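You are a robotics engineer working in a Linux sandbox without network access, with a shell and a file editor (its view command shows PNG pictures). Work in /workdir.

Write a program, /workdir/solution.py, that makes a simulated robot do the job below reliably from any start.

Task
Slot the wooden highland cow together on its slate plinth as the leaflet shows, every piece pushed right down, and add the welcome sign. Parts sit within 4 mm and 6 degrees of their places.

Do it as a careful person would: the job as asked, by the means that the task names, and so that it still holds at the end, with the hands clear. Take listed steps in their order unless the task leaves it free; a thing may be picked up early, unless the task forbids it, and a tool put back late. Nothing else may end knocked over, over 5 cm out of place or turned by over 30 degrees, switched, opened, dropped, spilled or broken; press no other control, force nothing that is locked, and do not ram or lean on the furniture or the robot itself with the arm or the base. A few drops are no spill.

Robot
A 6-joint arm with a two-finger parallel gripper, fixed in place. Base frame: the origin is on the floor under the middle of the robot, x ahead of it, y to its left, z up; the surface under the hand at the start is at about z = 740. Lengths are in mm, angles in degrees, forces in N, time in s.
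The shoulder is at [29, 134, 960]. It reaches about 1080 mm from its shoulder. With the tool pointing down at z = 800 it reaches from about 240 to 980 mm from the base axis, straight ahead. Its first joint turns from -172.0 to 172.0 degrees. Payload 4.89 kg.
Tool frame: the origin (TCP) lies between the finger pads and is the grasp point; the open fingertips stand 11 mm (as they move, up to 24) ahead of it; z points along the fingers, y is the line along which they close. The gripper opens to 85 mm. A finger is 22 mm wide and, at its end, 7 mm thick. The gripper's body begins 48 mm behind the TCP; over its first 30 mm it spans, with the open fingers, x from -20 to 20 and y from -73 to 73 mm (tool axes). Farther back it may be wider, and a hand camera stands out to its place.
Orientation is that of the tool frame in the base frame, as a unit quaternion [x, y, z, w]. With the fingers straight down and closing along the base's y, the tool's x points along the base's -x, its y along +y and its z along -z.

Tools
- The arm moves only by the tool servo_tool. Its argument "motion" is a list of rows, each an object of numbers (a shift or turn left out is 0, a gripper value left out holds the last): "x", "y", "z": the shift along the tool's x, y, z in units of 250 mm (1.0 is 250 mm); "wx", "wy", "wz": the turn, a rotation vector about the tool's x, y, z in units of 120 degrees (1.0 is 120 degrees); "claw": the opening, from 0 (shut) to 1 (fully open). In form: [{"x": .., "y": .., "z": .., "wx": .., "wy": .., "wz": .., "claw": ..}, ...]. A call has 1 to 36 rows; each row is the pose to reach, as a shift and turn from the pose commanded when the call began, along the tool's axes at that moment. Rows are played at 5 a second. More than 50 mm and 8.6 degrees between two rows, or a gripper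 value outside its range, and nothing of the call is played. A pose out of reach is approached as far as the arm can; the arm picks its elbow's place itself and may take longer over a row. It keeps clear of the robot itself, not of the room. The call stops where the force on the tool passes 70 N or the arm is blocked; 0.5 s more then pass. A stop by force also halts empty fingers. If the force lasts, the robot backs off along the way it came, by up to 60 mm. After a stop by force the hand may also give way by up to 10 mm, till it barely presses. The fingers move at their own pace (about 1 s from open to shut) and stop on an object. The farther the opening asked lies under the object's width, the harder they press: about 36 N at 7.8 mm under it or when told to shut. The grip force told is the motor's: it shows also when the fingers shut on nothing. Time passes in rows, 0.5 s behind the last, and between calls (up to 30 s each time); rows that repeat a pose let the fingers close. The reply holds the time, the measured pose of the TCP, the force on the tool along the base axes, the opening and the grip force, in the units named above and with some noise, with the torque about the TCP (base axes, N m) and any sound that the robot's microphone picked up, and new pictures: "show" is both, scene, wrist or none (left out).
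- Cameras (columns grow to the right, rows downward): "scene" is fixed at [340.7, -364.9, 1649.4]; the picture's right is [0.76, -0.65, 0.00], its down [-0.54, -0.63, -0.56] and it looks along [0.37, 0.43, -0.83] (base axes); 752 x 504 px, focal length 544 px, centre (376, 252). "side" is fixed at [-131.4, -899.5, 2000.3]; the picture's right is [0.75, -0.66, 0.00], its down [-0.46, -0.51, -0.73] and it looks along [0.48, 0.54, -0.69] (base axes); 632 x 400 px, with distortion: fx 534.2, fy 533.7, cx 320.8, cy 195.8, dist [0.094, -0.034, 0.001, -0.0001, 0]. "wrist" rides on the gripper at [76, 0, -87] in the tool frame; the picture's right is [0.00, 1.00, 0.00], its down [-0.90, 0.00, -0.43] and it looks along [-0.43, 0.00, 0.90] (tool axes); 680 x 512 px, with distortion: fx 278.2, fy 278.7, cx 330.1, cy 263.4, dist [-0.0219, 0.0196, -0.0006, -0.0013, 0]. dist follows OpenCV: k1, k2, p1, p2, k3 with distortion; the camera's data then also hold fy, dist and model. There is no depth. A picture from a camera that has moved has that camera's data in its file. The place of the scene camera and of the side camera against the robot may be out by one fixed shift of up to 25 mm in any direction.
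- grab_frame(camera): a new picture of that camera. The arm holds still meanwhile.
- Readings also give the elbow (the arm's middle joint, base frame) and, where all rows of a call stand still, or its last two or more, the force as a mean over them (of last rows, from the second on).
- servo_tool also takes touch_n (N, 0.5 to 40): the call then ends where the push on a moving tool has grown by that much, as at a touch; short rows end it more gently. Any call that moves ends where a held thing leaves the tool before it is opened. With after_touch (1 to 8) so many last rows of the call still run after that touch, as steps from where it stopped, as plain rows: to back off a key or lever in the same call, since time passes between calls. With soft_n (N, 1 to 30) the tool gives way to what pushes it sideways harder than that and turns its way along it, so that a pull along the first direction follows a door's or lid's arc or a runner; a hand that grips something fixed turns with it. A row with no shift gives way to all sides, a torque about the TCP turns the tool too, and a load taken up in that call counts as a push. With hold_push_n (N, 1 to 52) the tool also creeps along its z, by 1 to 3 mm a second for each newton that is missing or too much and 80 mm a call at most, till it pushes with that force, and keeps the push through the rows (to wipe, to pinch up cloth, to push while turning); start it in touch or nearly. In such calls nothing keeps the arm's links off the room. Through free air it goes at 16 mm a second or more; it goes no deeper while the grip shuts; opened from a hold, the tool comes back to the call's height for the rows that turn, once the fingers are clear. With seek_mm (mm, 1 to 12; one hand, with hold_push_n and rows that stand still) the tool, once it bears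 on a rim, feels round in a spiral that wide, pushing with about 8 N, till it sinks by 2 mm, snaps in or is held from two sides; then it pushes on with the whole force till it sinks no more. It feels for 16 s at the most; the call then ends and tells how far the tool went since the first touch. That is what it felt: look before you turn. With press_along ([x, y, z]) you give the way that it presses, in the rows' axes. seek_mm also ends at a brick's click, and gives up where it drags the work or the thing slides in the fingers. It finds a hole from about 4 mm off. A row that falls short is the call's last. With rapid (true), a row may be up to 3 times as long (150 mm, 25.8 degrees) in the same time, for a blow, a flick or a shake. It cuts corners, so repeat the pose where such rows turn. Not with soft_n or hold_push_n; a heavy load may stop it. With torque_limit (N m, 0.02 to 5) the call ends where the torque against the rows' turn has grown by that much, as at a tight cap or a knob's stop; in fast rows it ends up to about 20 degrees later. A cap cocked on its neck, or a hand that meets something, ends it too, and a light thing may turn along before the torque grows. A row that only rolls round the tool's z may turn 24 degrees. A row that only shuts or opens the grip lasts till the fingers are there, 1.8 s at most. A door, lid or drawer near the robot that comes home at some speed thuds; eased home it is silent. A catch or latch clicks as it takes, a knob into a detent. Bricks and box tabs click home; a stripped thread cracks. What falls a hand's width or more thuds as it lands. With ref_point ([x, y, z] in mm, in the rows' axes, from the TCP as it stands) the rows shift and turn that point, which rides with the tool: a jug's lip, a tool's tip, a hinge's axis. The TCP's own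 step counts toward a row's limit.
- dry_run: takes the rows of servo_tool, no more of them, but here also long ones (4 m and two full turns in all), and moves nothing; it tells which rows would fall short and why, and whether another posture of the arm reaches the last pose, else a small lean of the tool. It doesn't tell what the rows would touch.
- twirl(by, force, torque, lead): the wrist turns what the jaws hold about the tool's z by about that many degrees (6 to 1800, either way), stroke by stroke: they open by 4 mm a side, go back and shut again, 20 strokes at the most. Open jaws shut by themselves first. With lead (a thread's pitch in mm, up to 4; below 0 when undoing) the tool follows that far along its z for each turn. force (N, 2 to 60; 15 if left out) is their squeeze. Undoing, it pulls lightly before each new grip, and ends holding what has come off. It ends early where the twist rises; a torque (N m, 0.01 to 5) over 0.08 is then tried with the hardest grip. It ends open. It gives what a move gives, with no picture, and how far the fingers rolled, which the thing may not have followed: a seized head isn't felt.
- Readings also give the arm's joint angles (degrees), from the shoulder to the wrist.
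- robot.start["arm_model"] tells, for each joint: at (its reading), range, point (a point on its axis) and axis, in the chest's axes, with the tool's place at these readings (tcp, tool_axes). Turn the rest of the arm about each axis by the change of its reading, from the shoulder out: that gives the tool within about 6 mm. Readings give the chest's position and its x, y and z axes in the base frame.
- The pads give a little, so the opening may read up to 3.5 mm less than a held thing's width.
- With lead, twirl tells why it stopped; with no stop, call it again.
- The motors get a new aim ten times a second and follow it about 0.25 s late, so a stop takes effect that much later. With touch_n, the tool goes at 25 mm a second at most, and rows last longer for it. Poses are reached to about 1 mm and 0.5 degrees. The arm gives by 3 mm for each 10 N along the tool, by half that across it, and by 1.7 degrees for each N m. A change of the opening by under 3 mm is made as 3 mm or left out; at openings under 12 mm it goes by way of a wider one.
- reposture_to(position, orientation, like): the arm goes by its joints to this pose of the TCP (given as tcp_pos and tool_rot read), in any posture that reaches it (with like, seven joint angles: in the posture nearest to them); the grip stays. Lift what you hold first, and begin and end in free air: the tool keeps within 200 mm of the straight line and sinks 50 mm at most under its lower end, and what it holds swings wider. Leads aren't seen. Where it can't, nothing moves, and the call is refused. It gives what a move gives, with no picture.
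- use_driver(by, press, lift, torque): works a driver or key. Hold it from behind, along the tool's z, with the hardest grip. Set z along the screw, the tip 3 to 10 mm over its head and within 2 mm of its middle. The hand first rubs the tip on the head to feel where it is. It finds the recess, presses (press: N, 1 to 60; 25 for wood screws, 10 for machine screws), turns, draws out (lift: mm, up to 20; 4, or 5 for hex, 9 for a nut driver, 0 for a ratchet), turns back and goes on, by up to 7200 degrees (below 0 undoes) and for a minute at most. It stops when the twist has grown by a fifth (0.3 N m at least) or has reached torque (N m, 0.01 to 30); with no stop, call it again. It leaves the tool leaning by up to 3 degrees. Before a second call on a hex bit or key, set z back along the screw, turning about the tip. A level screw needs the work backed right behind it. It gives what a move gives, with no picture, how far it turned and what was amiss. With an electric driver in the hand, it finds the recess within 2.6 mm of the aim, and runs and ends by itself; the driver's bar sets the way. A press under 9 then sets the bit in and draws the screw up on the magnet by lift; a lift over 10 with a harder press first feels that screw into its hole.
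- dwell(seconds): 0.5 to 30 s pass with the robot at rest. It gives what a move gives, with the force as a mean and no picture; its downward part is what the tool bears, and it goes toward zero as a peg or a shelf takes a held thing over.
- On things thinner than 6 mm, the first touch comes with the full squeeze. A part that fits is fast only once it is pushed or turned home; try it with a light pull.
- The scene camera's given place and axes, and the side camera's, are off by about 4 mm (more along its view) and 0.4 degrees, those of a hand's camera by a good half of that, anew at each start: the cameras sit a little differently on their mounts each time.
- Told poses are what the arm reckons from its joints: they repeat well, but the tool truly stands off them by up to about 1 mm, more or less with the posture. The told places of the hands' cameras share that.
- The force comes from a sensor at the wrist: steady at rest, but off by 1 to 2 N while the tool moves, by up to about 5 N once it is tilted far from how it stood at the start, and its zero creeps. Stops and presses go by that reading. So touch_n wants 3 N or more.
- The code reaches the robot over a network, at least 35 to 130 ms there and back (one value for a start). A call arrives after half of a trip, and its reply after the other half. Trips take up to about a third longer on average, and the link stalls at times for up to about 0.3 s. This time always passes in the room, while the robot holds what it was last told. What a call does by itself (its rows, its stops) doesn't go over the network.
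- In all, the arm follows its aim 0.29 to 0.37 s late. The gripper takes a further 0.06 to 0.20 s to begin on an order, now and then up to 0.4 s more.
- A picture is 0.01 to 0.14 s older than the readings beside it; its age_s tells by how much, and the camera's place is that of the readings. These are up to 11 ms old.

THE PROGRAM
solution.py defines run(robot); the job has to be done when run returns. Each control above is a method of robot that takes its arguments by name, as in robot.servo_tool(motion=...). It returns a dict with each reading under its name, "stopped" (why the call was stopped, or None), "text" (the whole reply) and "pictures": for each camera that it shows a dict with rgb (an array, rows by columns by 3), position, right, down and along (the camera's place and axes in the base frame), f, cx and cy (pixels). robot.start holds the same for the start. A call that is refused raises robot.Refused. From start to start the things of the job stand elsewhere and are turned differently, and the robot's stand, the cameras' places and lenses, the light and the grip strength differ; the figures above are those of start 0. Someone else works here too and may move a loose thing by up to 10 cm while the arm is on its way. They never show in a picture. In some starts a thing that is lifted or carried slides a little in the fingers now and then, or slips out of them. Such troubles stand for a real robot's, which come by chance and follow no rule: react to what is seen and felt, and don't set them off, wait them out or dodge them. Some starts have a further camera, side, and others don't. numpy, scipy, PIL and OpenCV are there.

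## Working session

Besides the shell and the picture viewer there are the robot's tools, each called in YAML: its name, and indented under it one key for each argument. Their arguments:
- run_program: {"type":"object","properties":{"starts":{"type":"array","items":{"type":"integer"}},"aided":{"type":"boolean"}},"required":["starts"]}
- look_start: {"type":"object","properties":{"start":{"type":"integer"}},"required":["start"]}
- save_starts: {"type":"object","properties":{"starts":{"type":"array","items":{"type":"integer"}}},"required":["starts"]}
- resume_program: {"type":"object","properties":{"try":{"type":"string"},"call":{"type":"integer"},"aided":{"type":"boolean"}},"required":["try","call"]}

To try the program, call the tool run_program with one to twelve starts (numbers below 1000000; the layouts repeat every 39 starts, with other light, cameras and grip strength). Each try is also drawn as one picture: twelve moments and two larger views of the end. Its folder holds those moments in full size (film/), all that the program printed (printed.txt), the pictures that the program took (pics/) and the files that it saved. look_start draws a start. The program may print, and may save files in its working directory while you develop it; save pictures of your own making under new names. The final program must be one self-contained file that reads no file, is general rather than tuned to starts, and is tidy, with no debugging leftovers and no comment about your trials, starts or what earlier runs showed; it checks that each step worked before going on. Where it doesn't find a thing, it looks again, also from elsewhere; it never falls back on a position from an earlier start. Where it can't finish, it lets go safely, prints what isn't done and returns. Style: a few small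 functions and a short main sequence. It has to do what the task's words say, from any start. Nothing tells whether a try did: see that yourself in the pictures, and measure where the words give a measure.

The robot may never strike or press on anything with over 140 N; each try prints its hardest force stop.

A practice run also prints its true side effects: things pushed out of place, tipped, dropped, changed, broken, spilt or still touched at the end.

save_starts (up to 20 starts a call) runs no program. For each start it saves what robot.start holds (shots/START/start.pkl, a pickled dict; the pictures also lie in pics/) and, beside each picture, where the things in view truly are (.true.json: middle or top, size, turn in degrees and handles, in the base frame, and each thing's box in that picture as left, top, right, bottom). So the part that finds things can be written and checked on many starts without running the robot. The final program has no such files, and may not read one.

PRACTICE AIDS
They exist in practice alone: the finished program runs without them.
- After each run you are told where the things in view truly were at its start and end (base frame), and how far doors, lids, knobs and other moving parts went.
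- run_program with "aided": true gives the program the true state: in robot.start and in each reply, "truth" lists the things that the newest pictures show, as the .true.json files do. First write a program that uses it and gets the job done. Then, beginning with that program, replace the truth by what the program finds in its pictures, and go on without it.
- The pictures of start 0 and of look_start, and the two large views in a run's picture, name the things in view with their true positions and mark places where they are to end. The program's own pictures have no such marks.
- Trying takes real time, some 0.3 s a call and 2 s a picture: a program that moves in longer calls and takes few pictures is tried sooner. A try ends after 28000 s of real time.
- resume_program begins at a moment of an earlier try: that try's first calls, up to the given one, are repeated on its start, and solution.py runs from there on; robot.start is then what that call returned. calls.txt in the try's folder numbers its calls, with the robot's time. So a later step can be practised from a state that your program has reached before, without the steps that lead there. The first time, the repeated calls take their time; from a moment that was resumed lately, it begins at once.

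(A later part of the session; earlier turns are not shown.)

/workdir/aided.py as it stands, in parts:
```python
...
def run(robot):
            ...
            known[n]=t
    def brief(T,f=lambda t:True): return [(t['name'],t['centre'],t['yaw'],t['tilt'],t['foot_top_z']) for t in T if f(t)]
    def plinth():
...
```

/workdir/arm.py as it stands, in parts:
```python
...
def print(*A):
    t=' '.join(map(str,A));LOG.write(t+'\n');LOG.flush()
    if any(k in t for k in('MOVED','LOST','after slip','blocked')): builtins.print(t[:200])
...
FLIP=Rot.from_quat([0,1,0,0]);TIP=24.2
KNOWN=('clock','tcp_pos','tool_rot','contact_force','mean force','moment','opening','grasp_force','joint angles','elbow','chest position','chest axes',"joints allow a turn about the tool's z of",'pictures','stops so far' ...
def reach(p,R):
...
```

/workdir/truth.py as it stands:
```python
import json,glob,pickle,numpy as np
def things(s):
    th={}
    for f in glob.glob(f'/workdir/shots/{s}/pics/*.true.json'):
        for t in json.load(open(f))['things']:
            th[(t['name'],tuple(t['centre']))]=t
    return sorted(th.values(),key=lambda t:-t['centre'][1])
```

run_program:
  starts: [0,1,2,5,9,10,21,38]
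  aided: true

```text
start 0: the program ran to its end; ended at 556 s after 324 calls; force stops 0; side effects: none; picture: runs/014_start0/film.png
truly, at the start (base frame, mm): large rib middle [746.0, 380.0, 794.0], turned -33.0 degrees; pair of legs middle [727.0, 352.0, 790.0], turned -33.0 degrees; cow face middle [709.0, 323.0, 780.0], turned -33.0 degrees; small rib middle [691.0, 295.0, 783.0], turned -33.0 degrees; cow muzzle middle [672.0, 266.0, 767.0], turned -33.0 degrees; medium rib middle [654.0, 238.0, 789.0], turned -33.0 degrees; cow tail middle [756.0, -181.0, 778.0], turned -9.0 degrees; medium rib middle [750.0, -214.0, 789.0], turned -9.0 degrees; pair of horns middle [745.0, -248.0, 783.0], turned -9.0 degrees; pair of legs middle [739.0, -281.0, 790.0], turned -9.0 degrees; small rib middle [734.0, -315.0, 783.0], turned -9.0 degrees; cow fringe middle [728.0, -349.0, 769.0], turned -9.0 degrees; large rib middle [723.0, -382.0, 794.0], turned -9.0 degrees; cow backbone middle [874.0, 357.0, 783.0], turned -95.0 degrees; welcome sign middle [865.0, -286.0, 765.0], turned -104.0 degrees; slotted holder middle [700.0, 309.0, 749.0], turned -123.0 degrees
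truly, at the end (base frame, mm): large rib middle [790.0, 2.0, 837.0], turned 0.0 degrees; pair of legs middle [790.0, 38.0, 790.0], turned 0.0 degrees; cow face middle [789.0, 94.0, 854.0], turned 0.0 degrees; small rib middle [790.0, 50.0, 835.0], turned 1.0 degrees; cow muzzle middle [789.0, 136.0, 831.0], turned 0.0 degrees; medium rib middle [790.0, 26.0, 836.0], turned 0.0 degrees; cow tail middle [702.0, -117.0, 754.0], turned -3.0 degrees; medium rib middle [790.0, -46.0, 836.0], turned 0.0 degrees; pair of horns middle [790.0, 73.0, 871.0], turned 0.0 degrees; pair of legs middle [790.0, -58.0, 790.0], turned 0.0 degrees; small rib middle [790.0, -70.0, 835.0], turned 0.0 degrees; cow fringe middle [790.0, 115.0, 869.0], turned 0.0 degrees; large rib middle [790.0, -22.0, 837.0], turned 0.0 degrees; cow backbone middle [790.0, 20.0, 837.0], turned -90.0 degrees; welcome sign middle [734.0, 0.0, 765.0], turned -90.0 degrees; slate plinth middle [790.0, 0.0, 750.0], turned -90.0 degrees
LOST cow tail [('cow tail', [702.0, -117.0, 754.0], -3.0, 91, [739.0, 769.0])]

start 1: the program ran to its end; ended at 549 s after 338 calls; force stops 0; side effects: none; picture: runs/014_start1/film.png
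truly, at the start (base frame, mm): large rib middle [799.0, 393.0, 794.0], turned -28.0 degrees; pair of legs middle [782.0, 363.0, 790.0], turned -28.0 degrees; cow face middle [766.0, 333.0, 780.0], turned -28.0 degrees; small rib middle [750.0, 304.0, 783.0], turned -28.0 degrees; cow muzzle middle [734.0, 274.0, 767.0], turned -28.0 degrees; medium rib middle [718.0, 244.0, 789.0], turned -28.0 degrees; cow tail middle [791.0, -203.0, 778.0], turned -24.0 degrees; medium rib middle [778.0, -234.0, 789.0], turned -24.0 degrees; pair of horns middle [764.0, -265.0, 783.0], turned -24.0 degrees; pair of legs middle [750.0, -296.0, 790.0], turned -24.0 degrees; small rib middle [736.0, -327.0, 783.0], turned -24.0 degrees; cow fringe middle [722.0, -358.0, 769.0], turned -24.0 degrees; large rib middle [708.0, -389.0, 794.0], turned -24.0 degrees; cow backbone middle [912.0, 302.0, 783.0], turned -101.0 degrees; welcome sign middle [990.0, -285.0, 765.0], turned -72.0 degrees; slotted holder middle [758.0, 319.0, 749.0], turned -118.0 degrees
truly, at the end (base frame, mm): large rib middle [840.0, 2.0, 837.0], turned -1.0 degrees; pair of legs middle [840.0, 38.0, 790.0], turned 0.0 degrees; cow face middle [840.0, 94.0, 854.0], turned -1.0 degrees; small rib middle [840.0, 50.0, 835.0], turned 0.0 degrees; cow muzzle middle [840.0, 136.0, 831.0], turned 0.0 degrees; medium rib middle [840.0, 26.0, 836.0], turned -1.0 degrees; cow tail middle [840.0, -94.0, 838.0], turned 0.0 degrees; medium rib middle [839.0, -46.0, 836.0], turned -1.0 degrees; pair of horns middle [840.0, 73.0, 871.0], turned 0.0 degrees; pair of legs middle [840.0, -58.0, 790.0], turned 0.0 degrees; small rib middle [839.0, -70.0, 835.0], turned 0.0 degrees; cow fringe middle [841.0, 115.0, 869.0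], turned 0.0 degrees; large rib middle [840.0, -22.0, 837.0], turned -1.0 degrees; cow backbone middle [840.0, 21.0, 837.0], turned -90.0 degrees; welcome sign middle [784.0, 0.0, 765.0], turned -90.0 degrees; slate plinth middle [840.0, 0.0, 750.0], turned -90.0 degrees
MOVED call 296 grooved holder 120 [990.0, -285.0, 749.0] -72.0 -> [984.0, -288.0, 753.0] -72.0

start 2: the program ran to its end; ended at 582 s after 344 calls; force stops 0; side effects: none; picture: runs/014_start2/film.png
truly, at the start (base frame, mm): large rib middle [860.0, 287.0, 794.0], turned -6.0 degrees; pair of legs middle [856.0, 253.0, 790.0], turned -6.0 degrees; cow face middle [853.0, 219.0, 780.0], turned -6.0 degrees; small rib middle [850.0, 185.0, 783.0], turned -6.0 degrees; cow muzzle middle [846.0, 151.0, 767.0], turned -6.0 degrees; medium rib middle [843.0, 117.0, 789.0], turned -6.0 degrees; cow tail middle [783.0, -290.0, 778.0], turned 15.0 degrees; medium rib middle [792.0, -323.0, 789.0], turned 15.0 degrees; pair of horns middle [801.0, -356.0, 783.0], turned 15.0 degrees; pair of legs middle [810.0, -389.0, 790.0], turned 15.0 degrees; small rib middle [819.0, -422.0, 783.0], turned 15.0 degrees; cow fringe middle [828.0, -454.0, 769.0], turned 15.0 degrees; large rib middle [837.0, -487.0, 794.0], turned 15.0 degrees; cow backbone middle [980.0, 260.0, 783.0], turned -89.0 degrees; welcome sign middle [968.0, -345.0, 765.0], turned -83.0 degrees; slotted holder middle [851.0, 202.0, 749.0], turned -96.0 degrees
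truly, at the end (base frame, mm): large rib middle [890.0, -97.0, 837.0], turned 0.0 degrees; pair of legs middle [890.0, -62.0, 790.0], turned 0.0 degrees; cow face middle [890.0, -5.0, 854.0], turned -1.0 degrees; small rib middle [890.0, -49.0, 835.0], turned 0.0 degrees; cow muzzle middle [890.0, 37.0, 831.0], turned 0.0 degrees; medium rib middle [890.0, -73.0, 836.0], turned 0.0 degrees; cow tail middle [889.0, -193.0, 838.0], turned 0.0 degrees; medium rib middle [890.0, -145.0, 836.0], turned 0.0 degrees; pair of horns middle [890.0, -26.0, 871.0], turned -1.0 degrees; pair of legs middle [890.0, -158.0, 790.0], turned 0.0 degrees; small rib middle [890.0, -169.0, 835.0], turned 0.0 degrees; cow fringe middle [890.0, 16.0, 869.0], turned -1.0 degrees; large rib middle [890.0, -121.0, 837.0], turned 0.0 degrees; cow backbone middle [890.0, -79.0, 837.0], turned -90.0 degrees; welcome sign middle [834.0, -100.0, 765.0], turned -90.0 degrees; slate plinth middle [890.0, -100.0, 750.0], turned -90.0 degrees
MOVED call 302 grooved holder 120 [968.0, -345.0, 749.0] -83.0 -> [963.0, -347.0, 751.0] -83.0

start 5: the program crashed; ended at 10 s after 4 calls; force stops 0; side effects: none; picture: runs/014_start5/film.png
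truly, at the start (base frame, mm): large rib middle [739.0, 299.0, 794.0], turned -14.0 degrees; pair of legs middle [731.0, 266.0, 790.0], turned -14.0 degrees; cow face middle [723.0, 233.0, 780.0], turned -14.0 degrees; small rib middle [714.0, 200.0, 783.0], turned -14.0 degrees; cow muzzle middle [706.0, 167.0, 767.0], turned -14.0 degrees; medium rib middle [697.0, 134.0, 789.0], turned -14.0 degrees; cow tail middle [655.0, -278.0, 778.0], turned 20.0 degrees; medium rib middle [667.0, -310.0, 789.0], turned 20.0 degrees; pair of horns middle [678.0, -342.0, 783.0], turned 20.0 degrees; pair of legs middle [689.0, -374.0, 790.0], turned 20.0 degrees; small rib middle [701.0, -406.0, 783.0], turned 20.0 degrees; cow fringe middle [712.0, -438.0, 769.0], turned 20.0 degrees; large rib middle [724.0, -470.0, 794.0], turned 20.0 degrees; cow backbone middle [859.0, 244.0, 783.0], turned -104.0 degrees; welcome sign middle [958.0, -320.0, 765.0], turned -114.0 degrees
truly, at the end (base frame, mm): large rib middle [739.0, 299.0, 794.0], turned -14.0 degrees; pair of legs middle [731.0, 266.0, 790.0], turned -14.0 degrees; cow face middle [723.0, 233.0, 780.0], turned -14.0 degrees; small rib middle [714.0, 200.0, 783.0], turned -14.0 degrees; cow muzzle middle [706.0, 167.0, 767.0], turned -14.0 degrees; medium rib middle [697.0, 134.0, 789.0], turned -14.0 degrees; cow tail middle [655.0, -278.0, 778.0], turned 20.0 degrees; medium rib middle [667.0, -310.0, 789.0], turned 20.0 degrees; pair of horns middle [678.0, -342.0, 783.0], turned 20.0 degrees; pair of legs middle [689.0, -374.0, 790.0], turned 20.0 degrees; small rib middle [701.0, -406.0, 783.0], turned 20.0 degrees; cow fringe middle [712.0, -438.0, 769.0], turned 20.0 degrees; large rib middle [724.0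, -470.0, 794.0], turned 20.0 degrees; cow backbone middle [859.0, 244.0, 783.0], turned -104.0 degrees; welcome sign middle [958.0, -320.0, 765.0], turned -114.0 degrees; grooved holder middle [958.0, -320.0, 749.0], turned -114.0 degrees
Traceback (most recent call last):
  File "solution.py", line 183, in run
    c,Rc=plinth();py=c[1]
         ~~~~~~^^
  File "solution.py", line 71, in plinth
    t=[v for k,v in known.items() if 'plinth' in k][0];return np.array(t['centre'][:2]+[0.]),RZ(t['yaw']+90)
      ~~~~~~~~~~~~~~~~~~~~~~~~~~~~~~~~~~~~~~~~~~~~~^^^
IndexError: list index out of range

start 9: the program ran to its end; ended at 571 s after 338 calls; force stops 0; side effects: none; picture: runs/014_start9/film.png
truly, at the start (base frame, mm): large rib middle [770.0, 448.0, 794.0], turned -8.0 degrees; pair of legs middle [765.0, 414.0, 790.0], turned -8.0 degrees; cow face middle [760.0, 381.0, 780.0], turned -8.0 degrees; small rib middle [755.0, 347.0, 783.0], turned -8.0 degrees; cow muzzle middle [750.0, 313.0, 767.0], turned -8.0 degrees; medium rib middle [745.0, 280.0, 789.0], turned -8.0 degrees; cow tail middle [816.0, -187.0, 778.0], turned -11.0 degrees; medium rib middle [810.0, -220.0, 789.0], turned -11.0 degrees; pair of horns middle [804.0, -253.0, 783.0], turned -11.0 degrees; pair of legs middle [798.0, -287.0, 790.0], turned -11.0 degrees; small rib middle [791.0, -320.0, 783.0], turned -11.0 degrees; cow fringe middle [785.0, -354.0, 769.0], turned -11.0 degrees; large rib middle [779.0, -387.0, 794.0], turned -11.0 degrees; cow backbone middle [949.0, 383.0, 783.0], turned -61.0 degrees; welcome sign middle [959.0, -216.0, 765.0], turned -129.0 degrees; slotted holder middle [758.0, 364.0, 749.0], turned -98.0 degrees
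truly, at the end (base frame, mm): large rib middle [890.0, 52.0, 837.0], turned 0.0 degrees; pair of legs middle [890.0, 88.0, 790.0], turned 0.0 degrees; cow face middle [890.0, 144.0, 854.0], turned 0.0 degrees; small rib middle [890.0, 100.0, 835.0], turned 0.0 degrees; cow muzzle middle [890.0, 186.0, 831.0], turned 0.0 degrees; medium rib middle [890.0, 76.0, 836.0], turned 0.0 degrees; cow tail middle [890.0, -44.0, 838.0], turned 0.0 degrees; medium rib middle [890.0, 4.0, 836.0], turned 1.0 degrees; pair of horns middle [890.0, 123.0, 871.0], turned 0.0 degrees; pair of legs middle [890.0, -8.0, 790.0], turned 0.0 degrees; small rib middle [890.0, -20.0, 835.0], turned 0.0 degrees; cow fringe middle [890.0, 165.0, 869.0], turned 0.0 degrees; large rib middle [890.0, 28.0, 837.0], turned 0.0 degrees; cow backbone middle [890.0, 70.0, 837.0], turned -90.0 degrees; welcome sign middle [834.0, 50.0, 765.0], turned -90.0 degrees; slate plinth middle [890.0, 50.0, 750.0], turned -90.0 degrees

start 10: the program ran to its end; ended at 618 s after 369 calls; force stops 0; side effects: none; picture: runs/014_start10/film.png
truly, at the start (base frame, mm): large rib middle [880.0, 401.0, 794.0], turned 11.0 degrees; pair of legs middle [886.0, 368.0, 790.0], turned 11.0 degrees; cow face middle [893.0, 334.0, 780.0], turned 11.0 degrees; small rib middle [899.0, 301.0, 783.0], turned 11.0 degrees; cow muzzle middle [906.0, 268.0, 767.0], turned 11.0 degrees; medium rib middle [912.0, 234.0, 789.0], turned 11.0 degrees; cow tail middle [822.0, -148.0, 778.0], turned 26.0 degrees; medium rib middle [837.0, -178.0, 789.0], turned 26.0 degrees; pair of horns middle [852.0, -209.0, 783.0], turned 26.0 degrees; pair of legs middle [866.0, -240.0, 790.0], turned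 26.0 degrees; small rib middle [881.0, -270.0, 783.0], turned 26.0 degrees; cow fringe middle [896.0, -301.0, 769.0], turned 26.0 degrees; large rib middle [911.0, -331.0, 794.0], turned 26.0 degrees; cow backbone middle [1008.0, 325.0, 783.0], turned -84.0 degrees; welcome sign middle [1029.0, -195.0, 765.0], turned -96.0 degrees
truly, at the end (base frame, mm): large rib middle [940.0, 52.0, 837.0], turned -1.0 degrees; pair of legs middle [940.0, 88.0, 790.0], turned 0.0 degrees; cow face middle [942.0, 144.0, 854.0], turned -1.0 degrees; small rib middle [941.0, 100.0, 835.0], turned -1.0 degrees; cow muzzle middle [942.0, 186.0, 831.0], turned 1.0 degrees; medium rib middle [940.0, 76.0, 836.0], turned -1.0 degrees; cow tail middle [939.0, -44.0, 838.0], turned -1.0 degrees; medium rib middle [940.0, 4.0, 836.0], turned 0.0 degrees; pair of horns middle [941.0, 123.0, 871.0], turned -1.0 degrees; pair of legs middle [940.0, -8.0, 790.0], turned 0.0 degrees; small rib middle [939.0, -20.0, 835.0], turned 0.0 degrees; cow fringe middle [942.0, 165.0, 869.0], turned 0.0 degrees; large rib middle [940.0, 28.0, 837.0], turned 0.0 degrees; cow backbone middle [940.0, 70.0, 837.0], turned -91.0 degrees; welcome sign middle [884.0, 50.0, 765.0], turned -90.0 degrees; slate plinth middle [940.0, 50.0, 750.0], turned -90.0 degrees
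MOVED call 56 grooved holder 170 [1012.0, 290.0, 749.0] -84.0 -> [1009.0, 289.0, 753.0] -84.0
MOVED call 317 grooved holder 120 [1029.0, -195.0, 749.0] -96.0 -> [1024.0, -195.0, 751.0] -96.0
  after slip [('cow tail', [822.0, -147.0, 778.0], 26.0, 0, [746.0, 810.0])]

start 21: the program ran to its end; ended at 565 s after 346 calls; force stops 0; side effects: none; picture: runs/014_start21/film.png
truly, at the start (base frame, mm): large rib middle [790.0, 350.0, 794.0], turned 7.0 degrees; pair of legs middle [794.0, 316.0, 790.0], turned 7.0 degrees; cow face middle [798.0, 282.0, 780.0], turned 7.0 degrees; small rib middle [803.0, 249.0, 783.0], turned 7.0 degrees; cow muzzle middle [807.0, 215.0, 767.0], turned 7.0 degrees; medium rib middle [811.0, 181.0, 789.0], turned 7.0 degrees; cow tail middle [860.0, -218.0, 778.0], turned -7.0 degrees; medium rib middle [855.0, -252.0, 789.0], turned -7.0 degrees; pair of horns middle [851.0, -286.0, 783.0], turned -7.0 degrees; pair of legs middle [847.0, -319.0, 790.0], turned -7.0 degrees; small rib middle [842.0, -353.0, 783.0], turned -7.0 degrees; cow fringe middle [838.0, -387.0, 769.0], turned -7.0 degrees; large rib middle [834.0, -420.0, 794.0], turned -7.0 degrees; cow backbone middle [1050.0, 315.0, 783.0], turned -59.0 degrees; welcome sign middle [1015.0, -270.0, 765.0], turned -90.0 degrees
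truly, at the end (base frame, mm): large rib middle [940.0, 2.0, 837.0], turned -1.0 degrees; pair of legs middle [940.0, 38.0, 790.0], turned 0.0 degrees; cow face middle [940.0, 94.0, 854.0], turned 0.0 degrees; small rib middle [940.0, 50.0, 835.0], turned 0.0 degrees; cow muzzle middle [940.0, 136.0, 831.0], turned 0.0 degrees; medium rib middle [940.0, 26.0, 836.0], turned -1.0 degrees; cow tail middle [940.0, -94.0, 838.0], turned 0.0 degrees; medium rib middle [940.0, -46.0, 836.0], turned 0.0 degrees; pair of horns middle [940.0, 73.0, 871.0], turned 0.0 degrees; pair of legs middle [940.0, -58.0, 790.0], turned 0.0 degrees; small rib middle [940.0, -70.0, 835.0], turned 0.0 degrees; cow fringe middle [940.0, 115.0, 869.0], turned 0.0 degrees; large rib middle [940.0, -22.0, 837.0], turned 0.0 degrees; cow backbone middle [940.0, 20.0, 837.0], turned -90.0 degrees; welcome sign middle [884.0, -1.0, 765.0], turned -90.0 degrees; slate plinth middle [940.0, 0.0, 750.0], turned -90.0 degrees
MOVED call 59 grooved holder 170 [1068.0, 284.0, 749.0] -59.0 -> [1064.0, 282.0, 756.0] -59.0
MOVED call 61 grooved holder 170 [1064.0, 282.0, 756.0] -59.0 -> [1062.0, 280.0, 749.0] -59.0
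MOVED call 304 grooved holder 120 [1015.0, -270.0, 749.0] -90.0 -> [1008.0, -271.0, 751.0] -90.0

start 38: the program ran to its end; ended at 608 s after 376 calls; force stops 0; side effects: none; picture: runs/014_start38/film.png
truly, at the start (base frame, mm): large rib middle [926.0, 299.0, 794.0], turned -35.0 degrees; pair of legs middle [907.0, 271.0, 790.0], turned -35.0 degrees; cow face middle [887.0, 243.0, 780.0], turned -35.0 degrees; small rib middle [868.0, 215.0, 783.0], turned -35.0 degrees; cow muzzle middle [848.0, 187.0, 767.0], turned -35.0 degrees; medium rib middle [829.0, 159.0, 789.0], turned -35.0 degrees; cow tail middle [912.0, -222.0, 778.0], turned -12.0 degrees; medium rib middle [905.0, -255.0, 789.0], turned -12.0 degrees; pair of horns middle [898.0, -288.0, 783.0], turned -12.0 degrees; pair of legs middle [891.0, -322.0, 790.0], turned -12.0 degrees; small rib middle [885.0, -355.0, 783.0], turned -12.0 degrees; cow fringe middle [878.0, -388.0, 769.0], turned -12.0 degrees; large rib middle [871.0, -422.0, 794.0], turned -12.0 degrees; cow backbone middle [1018.0, 238.0, 783.0], turned -84.0 degrees; welcome sign middle [1036.0, -354.0, 765.0], turned -109.0 degrees
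truly, at the end (base frame, mm): large rib middle [940.0, -48.0, 837.0], turned 0.0 degrees; pair of legs middle [940.0, -12.0, 790.0], turned 0.0 degrees; cow face middle [940.0, 44.0, 854.0], turned 0.0 degrees; small rib middle [940.0, 0.0, 835.0], turned 0.0 degrees; cow muzzle middle [940.0, 86.0, 831.0], turned 0.0 degrees; medium rib middle [940.0, -24.0, 836.0], turned 0.0 degrees; cow tail middle [940.0, -144.0, 838.0], turned 0.0 degrees; medium rib middle [940.0, -96.0, 836.0], turned 0.0 degrees; pair of horns middle [941.0, 23.0, 871.0], turned 0.0 degrees; pair of legs middle [940.0, -108.0, 790.0], turned 0.0 degrees; small rib middle [940.0, -120.0, 835.0], turned 0.0 degrees; cow fringe middle [940.0, 65.0, 869.0], turned 0.0 degrees; large rib middle [940.0, -72.0, 837.0], turned 0.0 degrees; cow backbone middle [940.0, -29.0, 837.0], turned -90.0 degrees; welcome sign middle [884.0, -50.0, 765.0], turned -90.0 degrees; slate plinth middle [940.0, -50.0, 750.0], turned -90.0 degrees
MOVED call 57 grooved holder 170 [1020.0, 203.0, 752.0] -84.0 -> [1017.0, 203.0, 749.0] -84.0
  after slip [('welcome sign', [1037.0, -354.0, 765.0], -109.0, 0, [746.0, 784.0])]
  after slip [('welcome sign', [1035.0, -354.0, 765.0], -109.0, 5, [746.0, 784.0])]
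MOVED call 332 grooved holder 120 [1036.0, -354.0, 749.0] -109.0 -> [1027.0, -351.0, 753.0] -109.0
MOVED call 334 grooved holder 120 [1027.0, -351.0, 753.0] -109.0 -> [1030.0, -354.0, 749.0] -108.0
```

```bash
cd /workdir; cat > ev.py <<'E'
import sys,re,glob
for d in sys.argv[1:]:
    print('==',d)
    for l in open(d+'/log.txt'):
        l=l.rstrip()
        vs=[eval(v) for v in re.findall(r'\(\[[-0-9., ]+\], \d+, [-0-9.]+\)',l)]
        big=any(max(map(abs,v[0]))>2.2 or abs(v[2])>1.5 for v in vs)
        if big or re.search('NOTE|LOST|blocked|left [0-9]|after slip',l): print('  ',l[:170])
        m=re.search(r'press top (\d+) tips ([\d.]+)',l)
        if m and float(m[2])-float(m[1])>0.7: print('  ',l)
E
python3 ev.py runs/014_start{0,1,2,9,10,21,38}; grep -h "sign touch\|sign wedge\|sign pressed" runs/014*/log.txt | cut -c1-30 | paste - - -; grep -h "be [1-9]" runs/014*/log.txt | cut -c1-130
```

```text
== runs/014_start0
   grip cow backbone al 0.0 be 0.0 #52 opening 5.9 ([0.0, -0.2, 0.3], 0, 0.0) ([4.7, -0.5, -14.1], 0, 0.0)
    held cow backbone #57 5.9 ([4.3, -0.3, -14.2], 0, 0.0) ([4.9, -0.1, -14.5], 0, 0.0) SLID
   grip large rib al 0.0 be 0 #95 opening 5.9 ([-0.2, 0.4, 0.4], 0, 0.0) ([-0.2, 0.7, -3.4], 0, 0.0)
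    held large rib #100 5.9 ([-0.4, 0.5, -4.2], 0, 0.0) ([-0.2, 0.3, -3.8], 0, 0.0) SLID
    held cow fringe #276 5.9 ([-0.8, -0.4, -5.1], 0, 0.0) ([-0.6, 0.0, -5.2], 0, 1.0) SLID
   NOTE call 320 552.2 [789.7 -93.9 991.7] 0.0 ['stopped in row 4: the held thing left the tool; the commanded pose is now the measured one']
   LOST cow tail [('cow tail', [702.0, -117.0, 754.0], -3.0, 91, [739.0, 769.0])]
== runs/014_start1
   grip welcome sign al 0 be 20.0 #298 opening 6.1 ([0.9, -0.8, -3.7], 15, 0.0) ([0.4, 0.0, -3.3], 18, 0.0)
    held sign ([0.5, -0.3, -3.0], 19, 1.0)
== runs/014_start2
    in legs left 12.4 #23 [890.5, -61.8, 851.6] e [0.5 0.2 0. ] [ 0.2 -0.1  0. ] F [-0.8, -0.1, 0.9] 6.0 touch
    press top 889 tips 889.7 [-0.2, -0.2, 2.9]
   grip welcome sign al 0 be 17.0 #304 opening 6.0 ([0.1, -1.5, -3.1], 12, 0.0) ([0.1, -0.1, -2.8], 16, 1.0)
    held sign ([0.7, -0.3, -3.3], 19, 1.0)
== runs/014_start9
== runs/014_start10
   grip pair of legs al -1.0 be 0 #16 opening 6.0 ([0.0, 0.5, -0.0], 0, 0.0) ([-0.3, -0.4, -13.4], 0, 0.0)
    held pair of legs #21 6.0 ([-0.8, 0.3, -13.3], 1, 0.0) ([-0.7, -0.0, -13.3], 0, 0.0) SLID
    held cow backbone #63 6.0 ([-0.1, 0.1, -0.1], 0, 2.0) ([0.3, -0.2, 0.4], 0, 1.0)
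   NOTE call 126 217.6 [937.2  75.9 993.5] 6.0 ['out of reach, approached as far as the arm can: row 1 (row 1: joint 3 at its end (1 is at the shoulder); short by 4.0 mm and
   NOTE call 213 368.0 [935.2 113.2 983.8] 6.0 ['out of reach, approached as far as the arm can: row 8 (row 8: joint 3 at its end (1 is at the shoulder); short by 11.0 mm an
   NOTE call 214 368.9 [936.1 116.2 983.8] 6.0 ['out of reach, approached as far as the arm can: row 1 (row 1: joint 3 at its end (1 is at the shoulder); short by 8.0 mm and
   NOTE call 235 402.8 [922.4 178.9 995. ] 6.0 ['out of reach, approached as far as the arm can: row 5 (row 5: joint 3 at its end (1 is at the shoulder); short by 40.0 mm an
   NOTE call 236 403.7 [925.4 171.  994.6] 6.0 ['out of reach, approached as far as the arm can: row 1 (row 1: joint 3 at its end (1 is at the shoulder); short by 30.0 mm an
   NOTE call 257 437.4 [919.2 227.7 970.1] 6.0 ['out of reach, approached as far as the arm can: row 2 (row 2: joint 3 at its end (1 is at the shoulder); short by 23.0 mm an
   NOTE call 258 438.3 [921.3 224.6 970.5] 6.0 ['out of reach, approached as far as the arm can: row 1 (row 1: joint 3 at its end (1 is at the shoulder); short by 24.0 mm an
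   NOTE call 259 439.2 [931.4 211.  954.4] 6.0 ['out of reach, approached as far as the arm can: row 1 (row 1: joint 3 at its end (1 is at the shoulder); short by 12.0 mm an
   NOTE call 260 441.1 [942.2 198.5 932.5] 6.0 ['out of reach, approached as far as the arm can: row 6 (row 6: joint 3 at its end (1 is at the shoulder); short by 6.0 mm and
   NOTE call 261 442.8 [945.9 193.4 921. ] 6.0 ['out of reach, approached as far as the arm can: row 4 (row 4: joint 3 at its end (1 is at the shoulder); short by 5.0 mm and
    in cow muzzle left 10.0 #262 [954.4, 188.0, 876.2] e [-0.5  0.6 -0.2] [-0.2 -0.  -0.1] F [-0.1, 0.9, 3.0] 6.0 touch
    in cow muzzle left 11.3 #266 [955.2, 186.3, 877.5] e [-0.3  0.4  0. ] [0. 0. 0.] F [0.1, 1.0, 2.9] 6.0 touch
   NOTE call 287 488.8 [935.4 143.9 972.6] 6.0 ['out of reach, approached as far as the arm can: row 11 (row 11: joint 3 at its end (1 is at the shoulder); short by 22.0 mm 
   NOTE call 288 489.8 [935.7 147.3 973.4] 6.0 ['out of reach, approached as far as the arm can: row 1 (row 1: joint 3 at its end (1 is at the shoulder); short by 18.0 mm an
    in cow fringe left 11.8 #292 [939.6, 165.8, 913.0] e [-0.4  0.8  0. ] [0.  0.1 0.3] F [-0.5, 0.8, 3.0] 6.0 touch
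    in cow fringe left 12.2 #296 [938.5, 165.5, 913.4] e [0.  0.5 0. ] [0.  0.1 0.3] F [-0.1, 0.7, 2.8] 6.0 touch
   grip welcome sign al 0 be 15.0 #319 opening 6.0 ([0.1, -1.2, -2.6], 11, 0.0) ([-0.3, -0.1, -3.5], 13, 1.0)
    held sign ([-0.5, -0.3, -3.0], 19, 0.0)
   NOTE call 343 577.6 [ 821.7 -146.9  843.6] 0.0 ['stopped in row 5: the held thing left the tool; the commanded pose is now the measured one']
   grip cow tail al 0.0 be 0 #344 opening 0.0 ([-0.7, 0.4, 0.3], 0, 0.0) ([0.1, -0.4, -114.4], 0, 0.0)
     after slip [('cow tail', [822.0, -147.0, 778.0], 26.0, 0, [746.0, 810.0])]
== runs/014_start21
   grip cow backbone al -11.0 be 23.0 #61 opening 5.9 ([-0.1, 0.1, 2.5], 24, -4.0) ([-0.2, 0.0, 1.3], 24, -4.0)
    held cow backbone #66 5.9 ([-0.0, 0.0, 1.9], 1, 1.0) ([-0.9, -0.2, 2.1], 1, 2.0)
   NOTE call 84 139.3 [ 936.3    7.9 1004. ] 5.9 ['out of reach, approached as far as the arm can: row 9 (row 9: joint 3 at its end (1 is at the shoulder); short by 7.0 mm a
   NOTE call 85 140.2 [ 936.6    5.9 1003.9] 5.9 ['out of reach, approached as far as the arm can: row 1 (row 1: joint 3 at its end (1 is at the shoulder); short by 4.0 mm a
   NOTE call 107 179.8 [ 937.3  -21.7 1003.8] 5.9 ['out of reach, approached as far as the arm can: row 1 (row 1: joint 3 at its end (1 is at the shoulder); short by 4.0 mm 
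    held large rib #109 5.9 ([0.1, -0.0, -0.0], 1, 1.0) ([0.3, 0.3, -0.5], 1, 2.0)
   NOTE call 238 394.2 [933.8 101.3 995.1] 5.9 ['out of reach, approached as far as the arm can: row 6 (row 6: joint 3 at its end (1 is at the shoulder); short by 10.0 mm an
   NOTE call 239 395.1 [934.5  98.4 995.1] 5.9 ['out of reach, approached as far as the arm can: row 1 (row 1: joint 3 at its end (1 is at the shoulder); short by 7.0 mm and
   NOTE call 260 427.9 [935.9 147.5 970.7] 5.9 ['out of reach, approached as far as the arm can: row 4 (row 4: joint 3 at its end (1 is at the shoulder); short by 24.0 mm an
   NOTE call 261 428.8 [936.8 146.1 970.6] 5.9 ['out of reach, approached as far as the arm can: row 1 (row 1: joint 3 at its end (1 is at the shoulder); short by 22.0 mm an
   NOTE call 262 429.8 [952.3 137.8 931.2] 5.9 ['out of reach, approached as far as the arm can: row 2 (row 2: joint 3 at its end (1 is at the shoulder); short by 9.0 mm and
   grip welcome sign al 0 be 18.0 #306 opening 5.9 ([0.9, -1.9, -3.3], 10, 1.0) ([0.8, -0.1, -3.7], 16, 1.0)
    held sign ([0.2, -0.3, -4.0], 18, 0.0)
   NOTE call 334 547.1 [937.2 -93.3 991.9] 5.9 ['out of reach, approached as far as the arm can: row 1 (row 1: joint 3 at its end (1 is at the shoulder); short by 4.0 mm and
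== runs/014_start38
   grip pair of legs al 0.0 be 0 #34 opening 6.0 ([-0.9, 0.2, -0.8], 0, 0.0) ([-0.6, 0.4, -2.7], 0, 0.0)
    held pair of legs #39 6.0 ([-0.4, 0.5, -2.6], 0, 1.0) ([-0.5, -0.0, -2.2], 0, 0.0)
   NOTE call 146 251.4 [ 934.6 -106.5  993.3] 6.0 ['out of reach, approached as far as the arm can: row 4 (row 4: joint 3 at its end (1 is at the shoulder); short by 11.0 mm
   NOTE call 147 253.2 [ 935.7 -101.6  993. ] 6.0 ['out of reach, approached as far as the arm can: row 1 (row 1: joint 3 at its end (1 is at the shoulder); short by 8.0 mm 
    held medium rib #149 6.0 ([0.1, -0.2, -0.1], 0, 1.0) ([0.3, 0.3, -0.1], 1, 2.0)
   NOTE call 190 324.7 [ 935.8 -129.4  981.6] 6.0 ['out of reach, approached as far as the arm can: row 6 (row 6: joint 3 at its end (1 is at the shoulder); short by 10.0 mm
   NOTE call 191 325.6 [ 936.3 -124.5  981.4] 6.0 ['out of reach, approached as far as the arm can: row 1 (row 1: joint 3 at its end (1 is at the shoulder); short by 6.0 mm 
   NOTE call 256 429.3 [943.2  97.7 970.9] 6.0 ['out of reach, approached as far as the arm can: row 5 (row 5: joint 3 at its end (1 is at the shoulder); short by 19.0 mm an
   NOTE call 257 430.2 [944.3  95.4 969.3] 6.0 ['out of reach, approached as far as the arm can: row 1 (row 1: joint 3 at its end (1 is at the shoulder); short by 16.0 mm an
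    held cow muzzle #259 6.0 ([0.6, -0.2, -3.1], 4, 2.0) ([0.3, -0.2, -2.4], 4, 2.0)
     after slip [('welcome sign', [1037.0, -354.0, 765.0], -109.0, 0, [746.0, 784.0])]
   grip welcome sign al 0 be 25.0 #319 opening 0.0 ([1.0, 7.6, -7.2], 5, 0.0) None
     after slip [('welcome sign', [1035.0, -354.0, 765.0], -109.0, 5, [746.0, 784.0])]
   grip welcome sign al 0 be 24.0 #334 opening 6.0 ([0.6, -1.6, -3.8], 19, 0.0) ([-0.2, -0.7, -2.6], 22, -1.0)
    held sign ([0.0, -0.8, -3.1], 19, 0.0)
   NOTE call 361 589.0 [ 924.1 -170.2  991.1] 6.0 ['out of reach, approached as far as the arm can: row 2 (row 2: joint 3 at its end (1 is at the shoulder); short by 31.0 mm
   NOTE call 362 589.9 [ 927.4 -160.9  990.7] 6.0 ['out of reach, approached as far as the arm can: row 1 (row 1: joint 3 at its end (1 is at the shoulder); short by 21.0 mm
 sign touch low edge 758.7 #29	 sign wedge low edge 756.2 #29	 sign pressed top 781.8 #307 [
 sign touch low edge 762.3 #30	 sign wedge low edge 761.5 #30	 sign pressed top 781.6 #312 [
 sign touch low edge 761.9 #32	 sign wedge low edge 761.1 #32	 sign pressed top 781.5 #333 [
 sign touch low edge 762.2 #30	 sign wedge low edge 761.5 #31	 sign pressed top 782.2 #318 [
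 sign touch low edge 762.8 #31	 sign wedge low edge 762.3 #31	 sign pressed top 781.6 #320 [
 sign touch low edge 758.9 #33	 sign wedge low edge 758.8 #34	 sign pressed top 782.3 #348 [
 sign touch low edge 758.6 #30	 sign wedge low edge 756.0 #30	 sign pressed top 782.1 #312 [
grip welcome sign al 0 be 20.0 #298 opening 6.1 ([0.9, -0.8, -3.7], 15, 0.0) ([0.4, 0.0, -3.3], 18, 0.0)
grip cow backbone al 8.0 be 14.0 #58 opening 6.0 ([-0.4, -0.2, 0.1], 14, -1.0) ([-0.7, 0.1, 0.2], 14, -1.0)
grip welcome sign al 0 be 15.0 #319 opening 6.0 ([0.1, -1.2, -2.6], 11, 0.0) ([-0.3, -0.1, -3.5], 13, 1.0)
grip cow backbone al 1.0 be 7.0 #59 opening 6.0 ([0.7, 0.0, -0.1], 7, 0.0) ([-0.2, -0.5, -0.5], 7, 0.0)
grip welcome sign al 0 be 17.0 #304 opening 6.0 ([0.1, -1.5, -3.1], 12, 0.0) ([0.1, -0.1, -2.8], 16, 1.0)
grip cow backbone al -11.0 be 23.0 #61 opening 5.9 ([-0.1, 0.1, 2.5], 24, -4.0) ([-0.2, 0.0, 1.3], 24, -4.0)
grip welcome sign al 0 be 18.0 #306 opening 5.9 ([0.9, -1.9, -3.3], 10, 1.0) ([0.8, -0.1, -3.7], 16, 1.0)
grip cow backbone al 0.0 be 13.0 #57 opening 6.0 ([-0.4, -0.5, -0.1], 13, -1.0) ([-0.2, 0.0, -0.3], 13, 0.0)
grip welcome sign al 0 be 25.0 #304 opening 0.0 None None
grip welcome sign al 0 be 25.0 #319 opening 0.0 ([1.0, 7.6, -7.2], 5, 0.0) None
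grip welcome sign al 0 be 24.0 #334 opening 6.0 ([0.6, -1.6, -3.8], 19, 0.0) ([-0.2, -0.7, -2.6], 22, -1.0)
grip cow backbone al 0.0 be 11.0 #57 opening 6.0 ([0.3, 0.5, -1.2], 11, 0.0) ([0.4, 0.2, -0.4], 11, 0.0)
```

```bash
cd /workdir
cat > data.py <<'E'
import pickle,cv2,numpy as np
def load(run):
    f=open(f'/workdir/runs/{run}/data.pkl','rb');o=[]
    while True:
        try:d=pickle.load(f)
        except EOFError:break
        d['cam']['rgb']=cv2.imdecode(d['cam']['rgb'],1);o.append(d)
    return o
E
python3 - <<'E'
import cv2,numpy as np
from data import load
D=load('014_start0');ims=[]
for d in D:
    if d['tag'].startswith('mouth'):
        im=d['cam']['rgb'][:,275:385,::-1].copy();im=cv2.resize(im,None,fx=1.3,fy=1.8,interpolation=cv2.INTER_CUBIC);cv2.putText(im,d['tag'][6:],(2,14),0,.45,(0,255,255),1);ims.append(im)
cv2.imwrite('v/h.png',np.hstack(ims))
E
```

```text
(no output)
```

View /workdir/v/h.png

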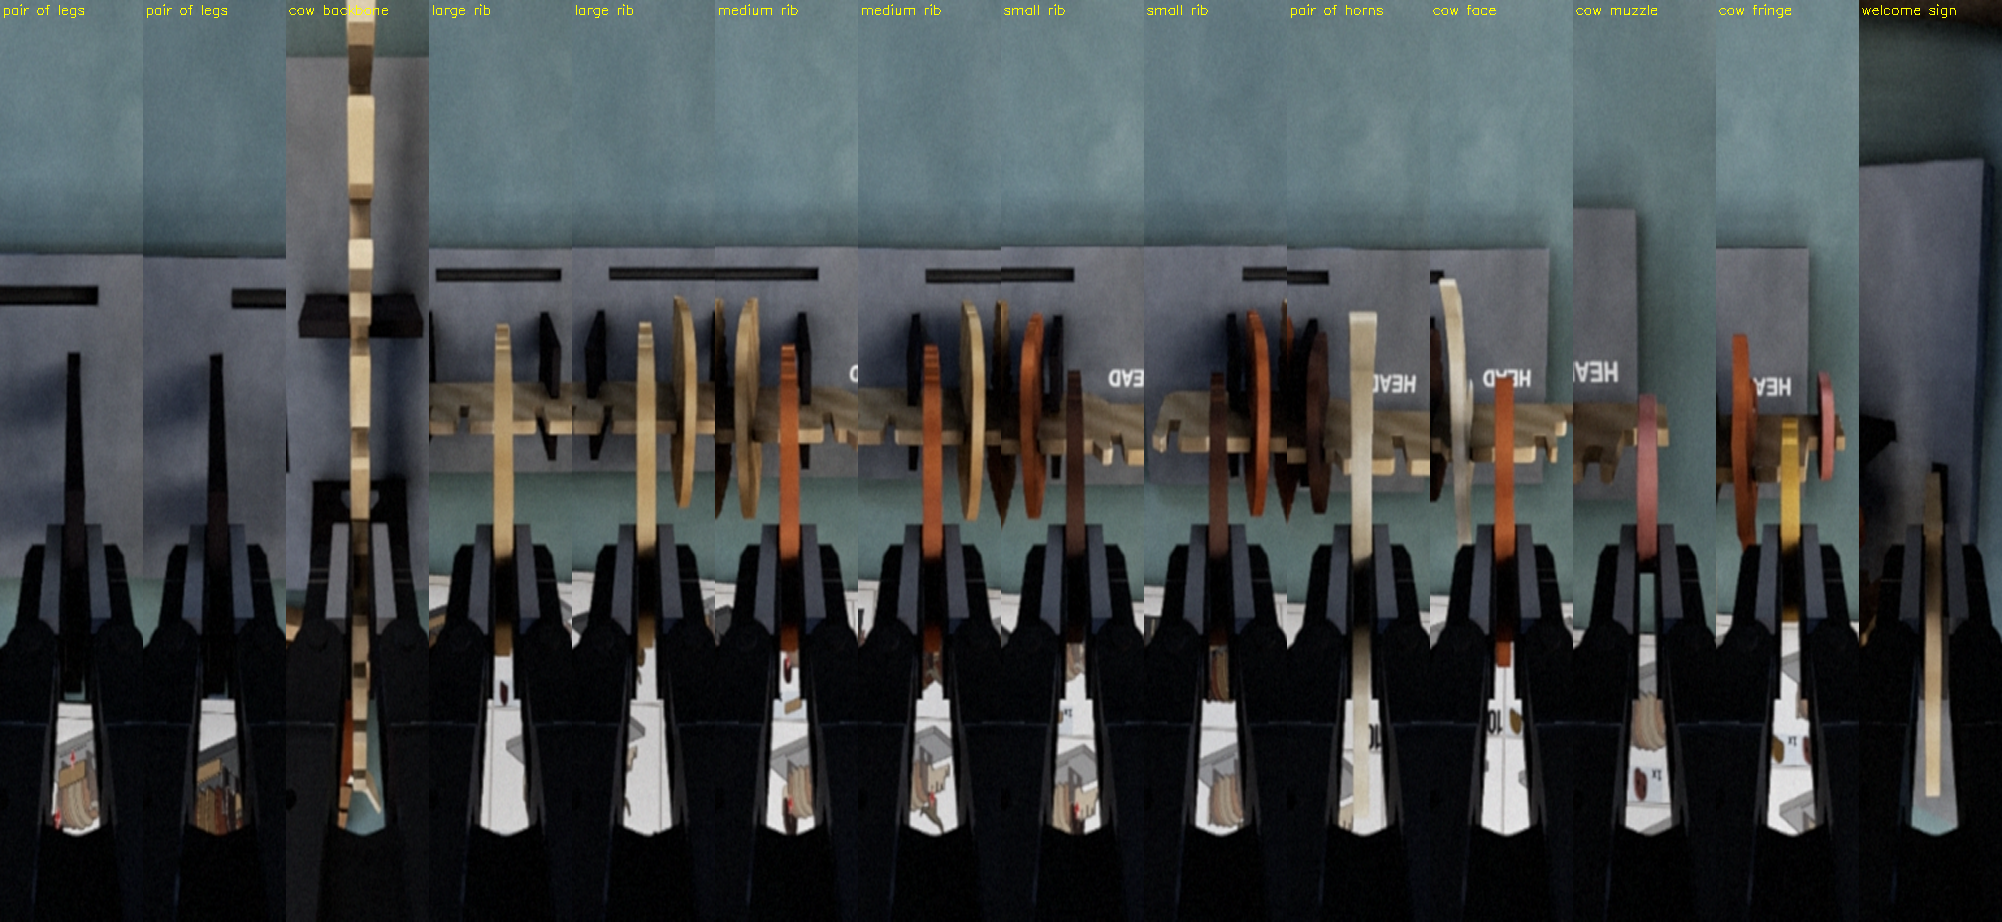

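```bash
cd /workdir && python3 - <<'E'
import cv2,numpy as np
from data import load
from truth import things
S=set()
for s in range(39):
    for t in things(s):
        if t['size'][1]!=6: S.add((t['name'],tuple(t['size']),tuple(t['foot_top_z'])))
print(S)
P=sorted({tuple(t['centre'][:2])+(t['yaw'],) for s in range(39) for t in things(s) if 'plinth' in t['name']});print(P)
D=load('014_start9')
print({k:v for k,v in D[0]['cam'].items() if k!='rgb'})
def rect(d,c,yaw,z,w,h,s=5):
    cam=d['cam'];X,Y=np.meshgrid(np.arange(-w*s,w*s)/s,np.arange(-h*s,h*s)/s);a=np.radians(yaw)
    P=np.stack([c[0]+X*np.cos(a)-Y*np.sin(a),c[1]+X*np.sin(a)+Y*np.cos(a),X*0+z],-1)-cam['position']
    Q=P@np.array([cam['right'],cam['down'],cam['along']]).T
    uv=cv2.projectPoints(Q.reshape(-1,3),np.zeros(3),np.zeros(3),np.array([[cam['f'],0,cam['cx']],[0,cam['fy'],cam['cy']],[0,0,1]]),np.array(cam['dist']))[0].reshape(*X.shape,2).astype('f4')
    o=cv2.remap(cam['rgb'],uv[...,0],uv[...,1],cv2.INTER_CUBIC)[...,::-1].copy()
    for g in range(-150,151,10):
        u=int((g+w)*s);v=int((g+h)*s)
        if 0<=u<o.shape[1]: o[::6,u]=(0,255,0);cv2.putText(o,str(g),(u+1,10),0,.33,(0,255,0),1)
        if 0<=v<o.shape[0]: o[v,::6]=(0,255,0);cv2.putText(o,str(g),(1,v-1),0,.33,(0,255,0),1)
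    return o
def get(tag,size):
    d=[d for d in D if d['tag']==tag][0];t=[t for t in d['truth'] if t['size'][0]==size][0];return d,t['centre'],t['yaw']
cv2.imwrite('v/a.png',rect(*get('lifted cow tail',236),758,130,60,6))
cv2.imwrite('v/b.png',rect(*get('lifted cow backbone',170),758,130,30,6))
cv2.imwrite('v/c.png',rect(*get('lifted welcome sign',120),758,130,30,6))
cv2.imwrite('v/d.png',np.vstack([cv2.imread(f'v/{k}.png') for k in 'abc']))
E
```

```text
{('slotted holder', (202.0, 100.0, 18.0), (740.0, 758.0)), ('slate plinth', (260.0, 140.0, 20.0), (740.0, 760.0)), ('slotted holder', (236.0, 100.0, 18.0), (740.0, 758.0))}
[(790.0, -50.0, -90.0), (790.0, 50.0, -90.0), (840.0, 50.0, -90.0)]
{'position': array([ 773.8,  299.5, 1088.1]), 'right': array([-1.e-04,  1.e+00, -0.e+00]), 'down': array([9.034e-01, 1.000e-04, 4.288e-01]), 'along': array([ 0.4288,  0.    , -0.9034]), 'f': 278.2, 'cx': 330.1, 'cy': 263.4, 'fy': 278.7, 'dist': array([-0.0219,  0.0196, -0.0006, -0.0013,  0.    ]), 'model': 'radial', 'age_s': 0.039}
```

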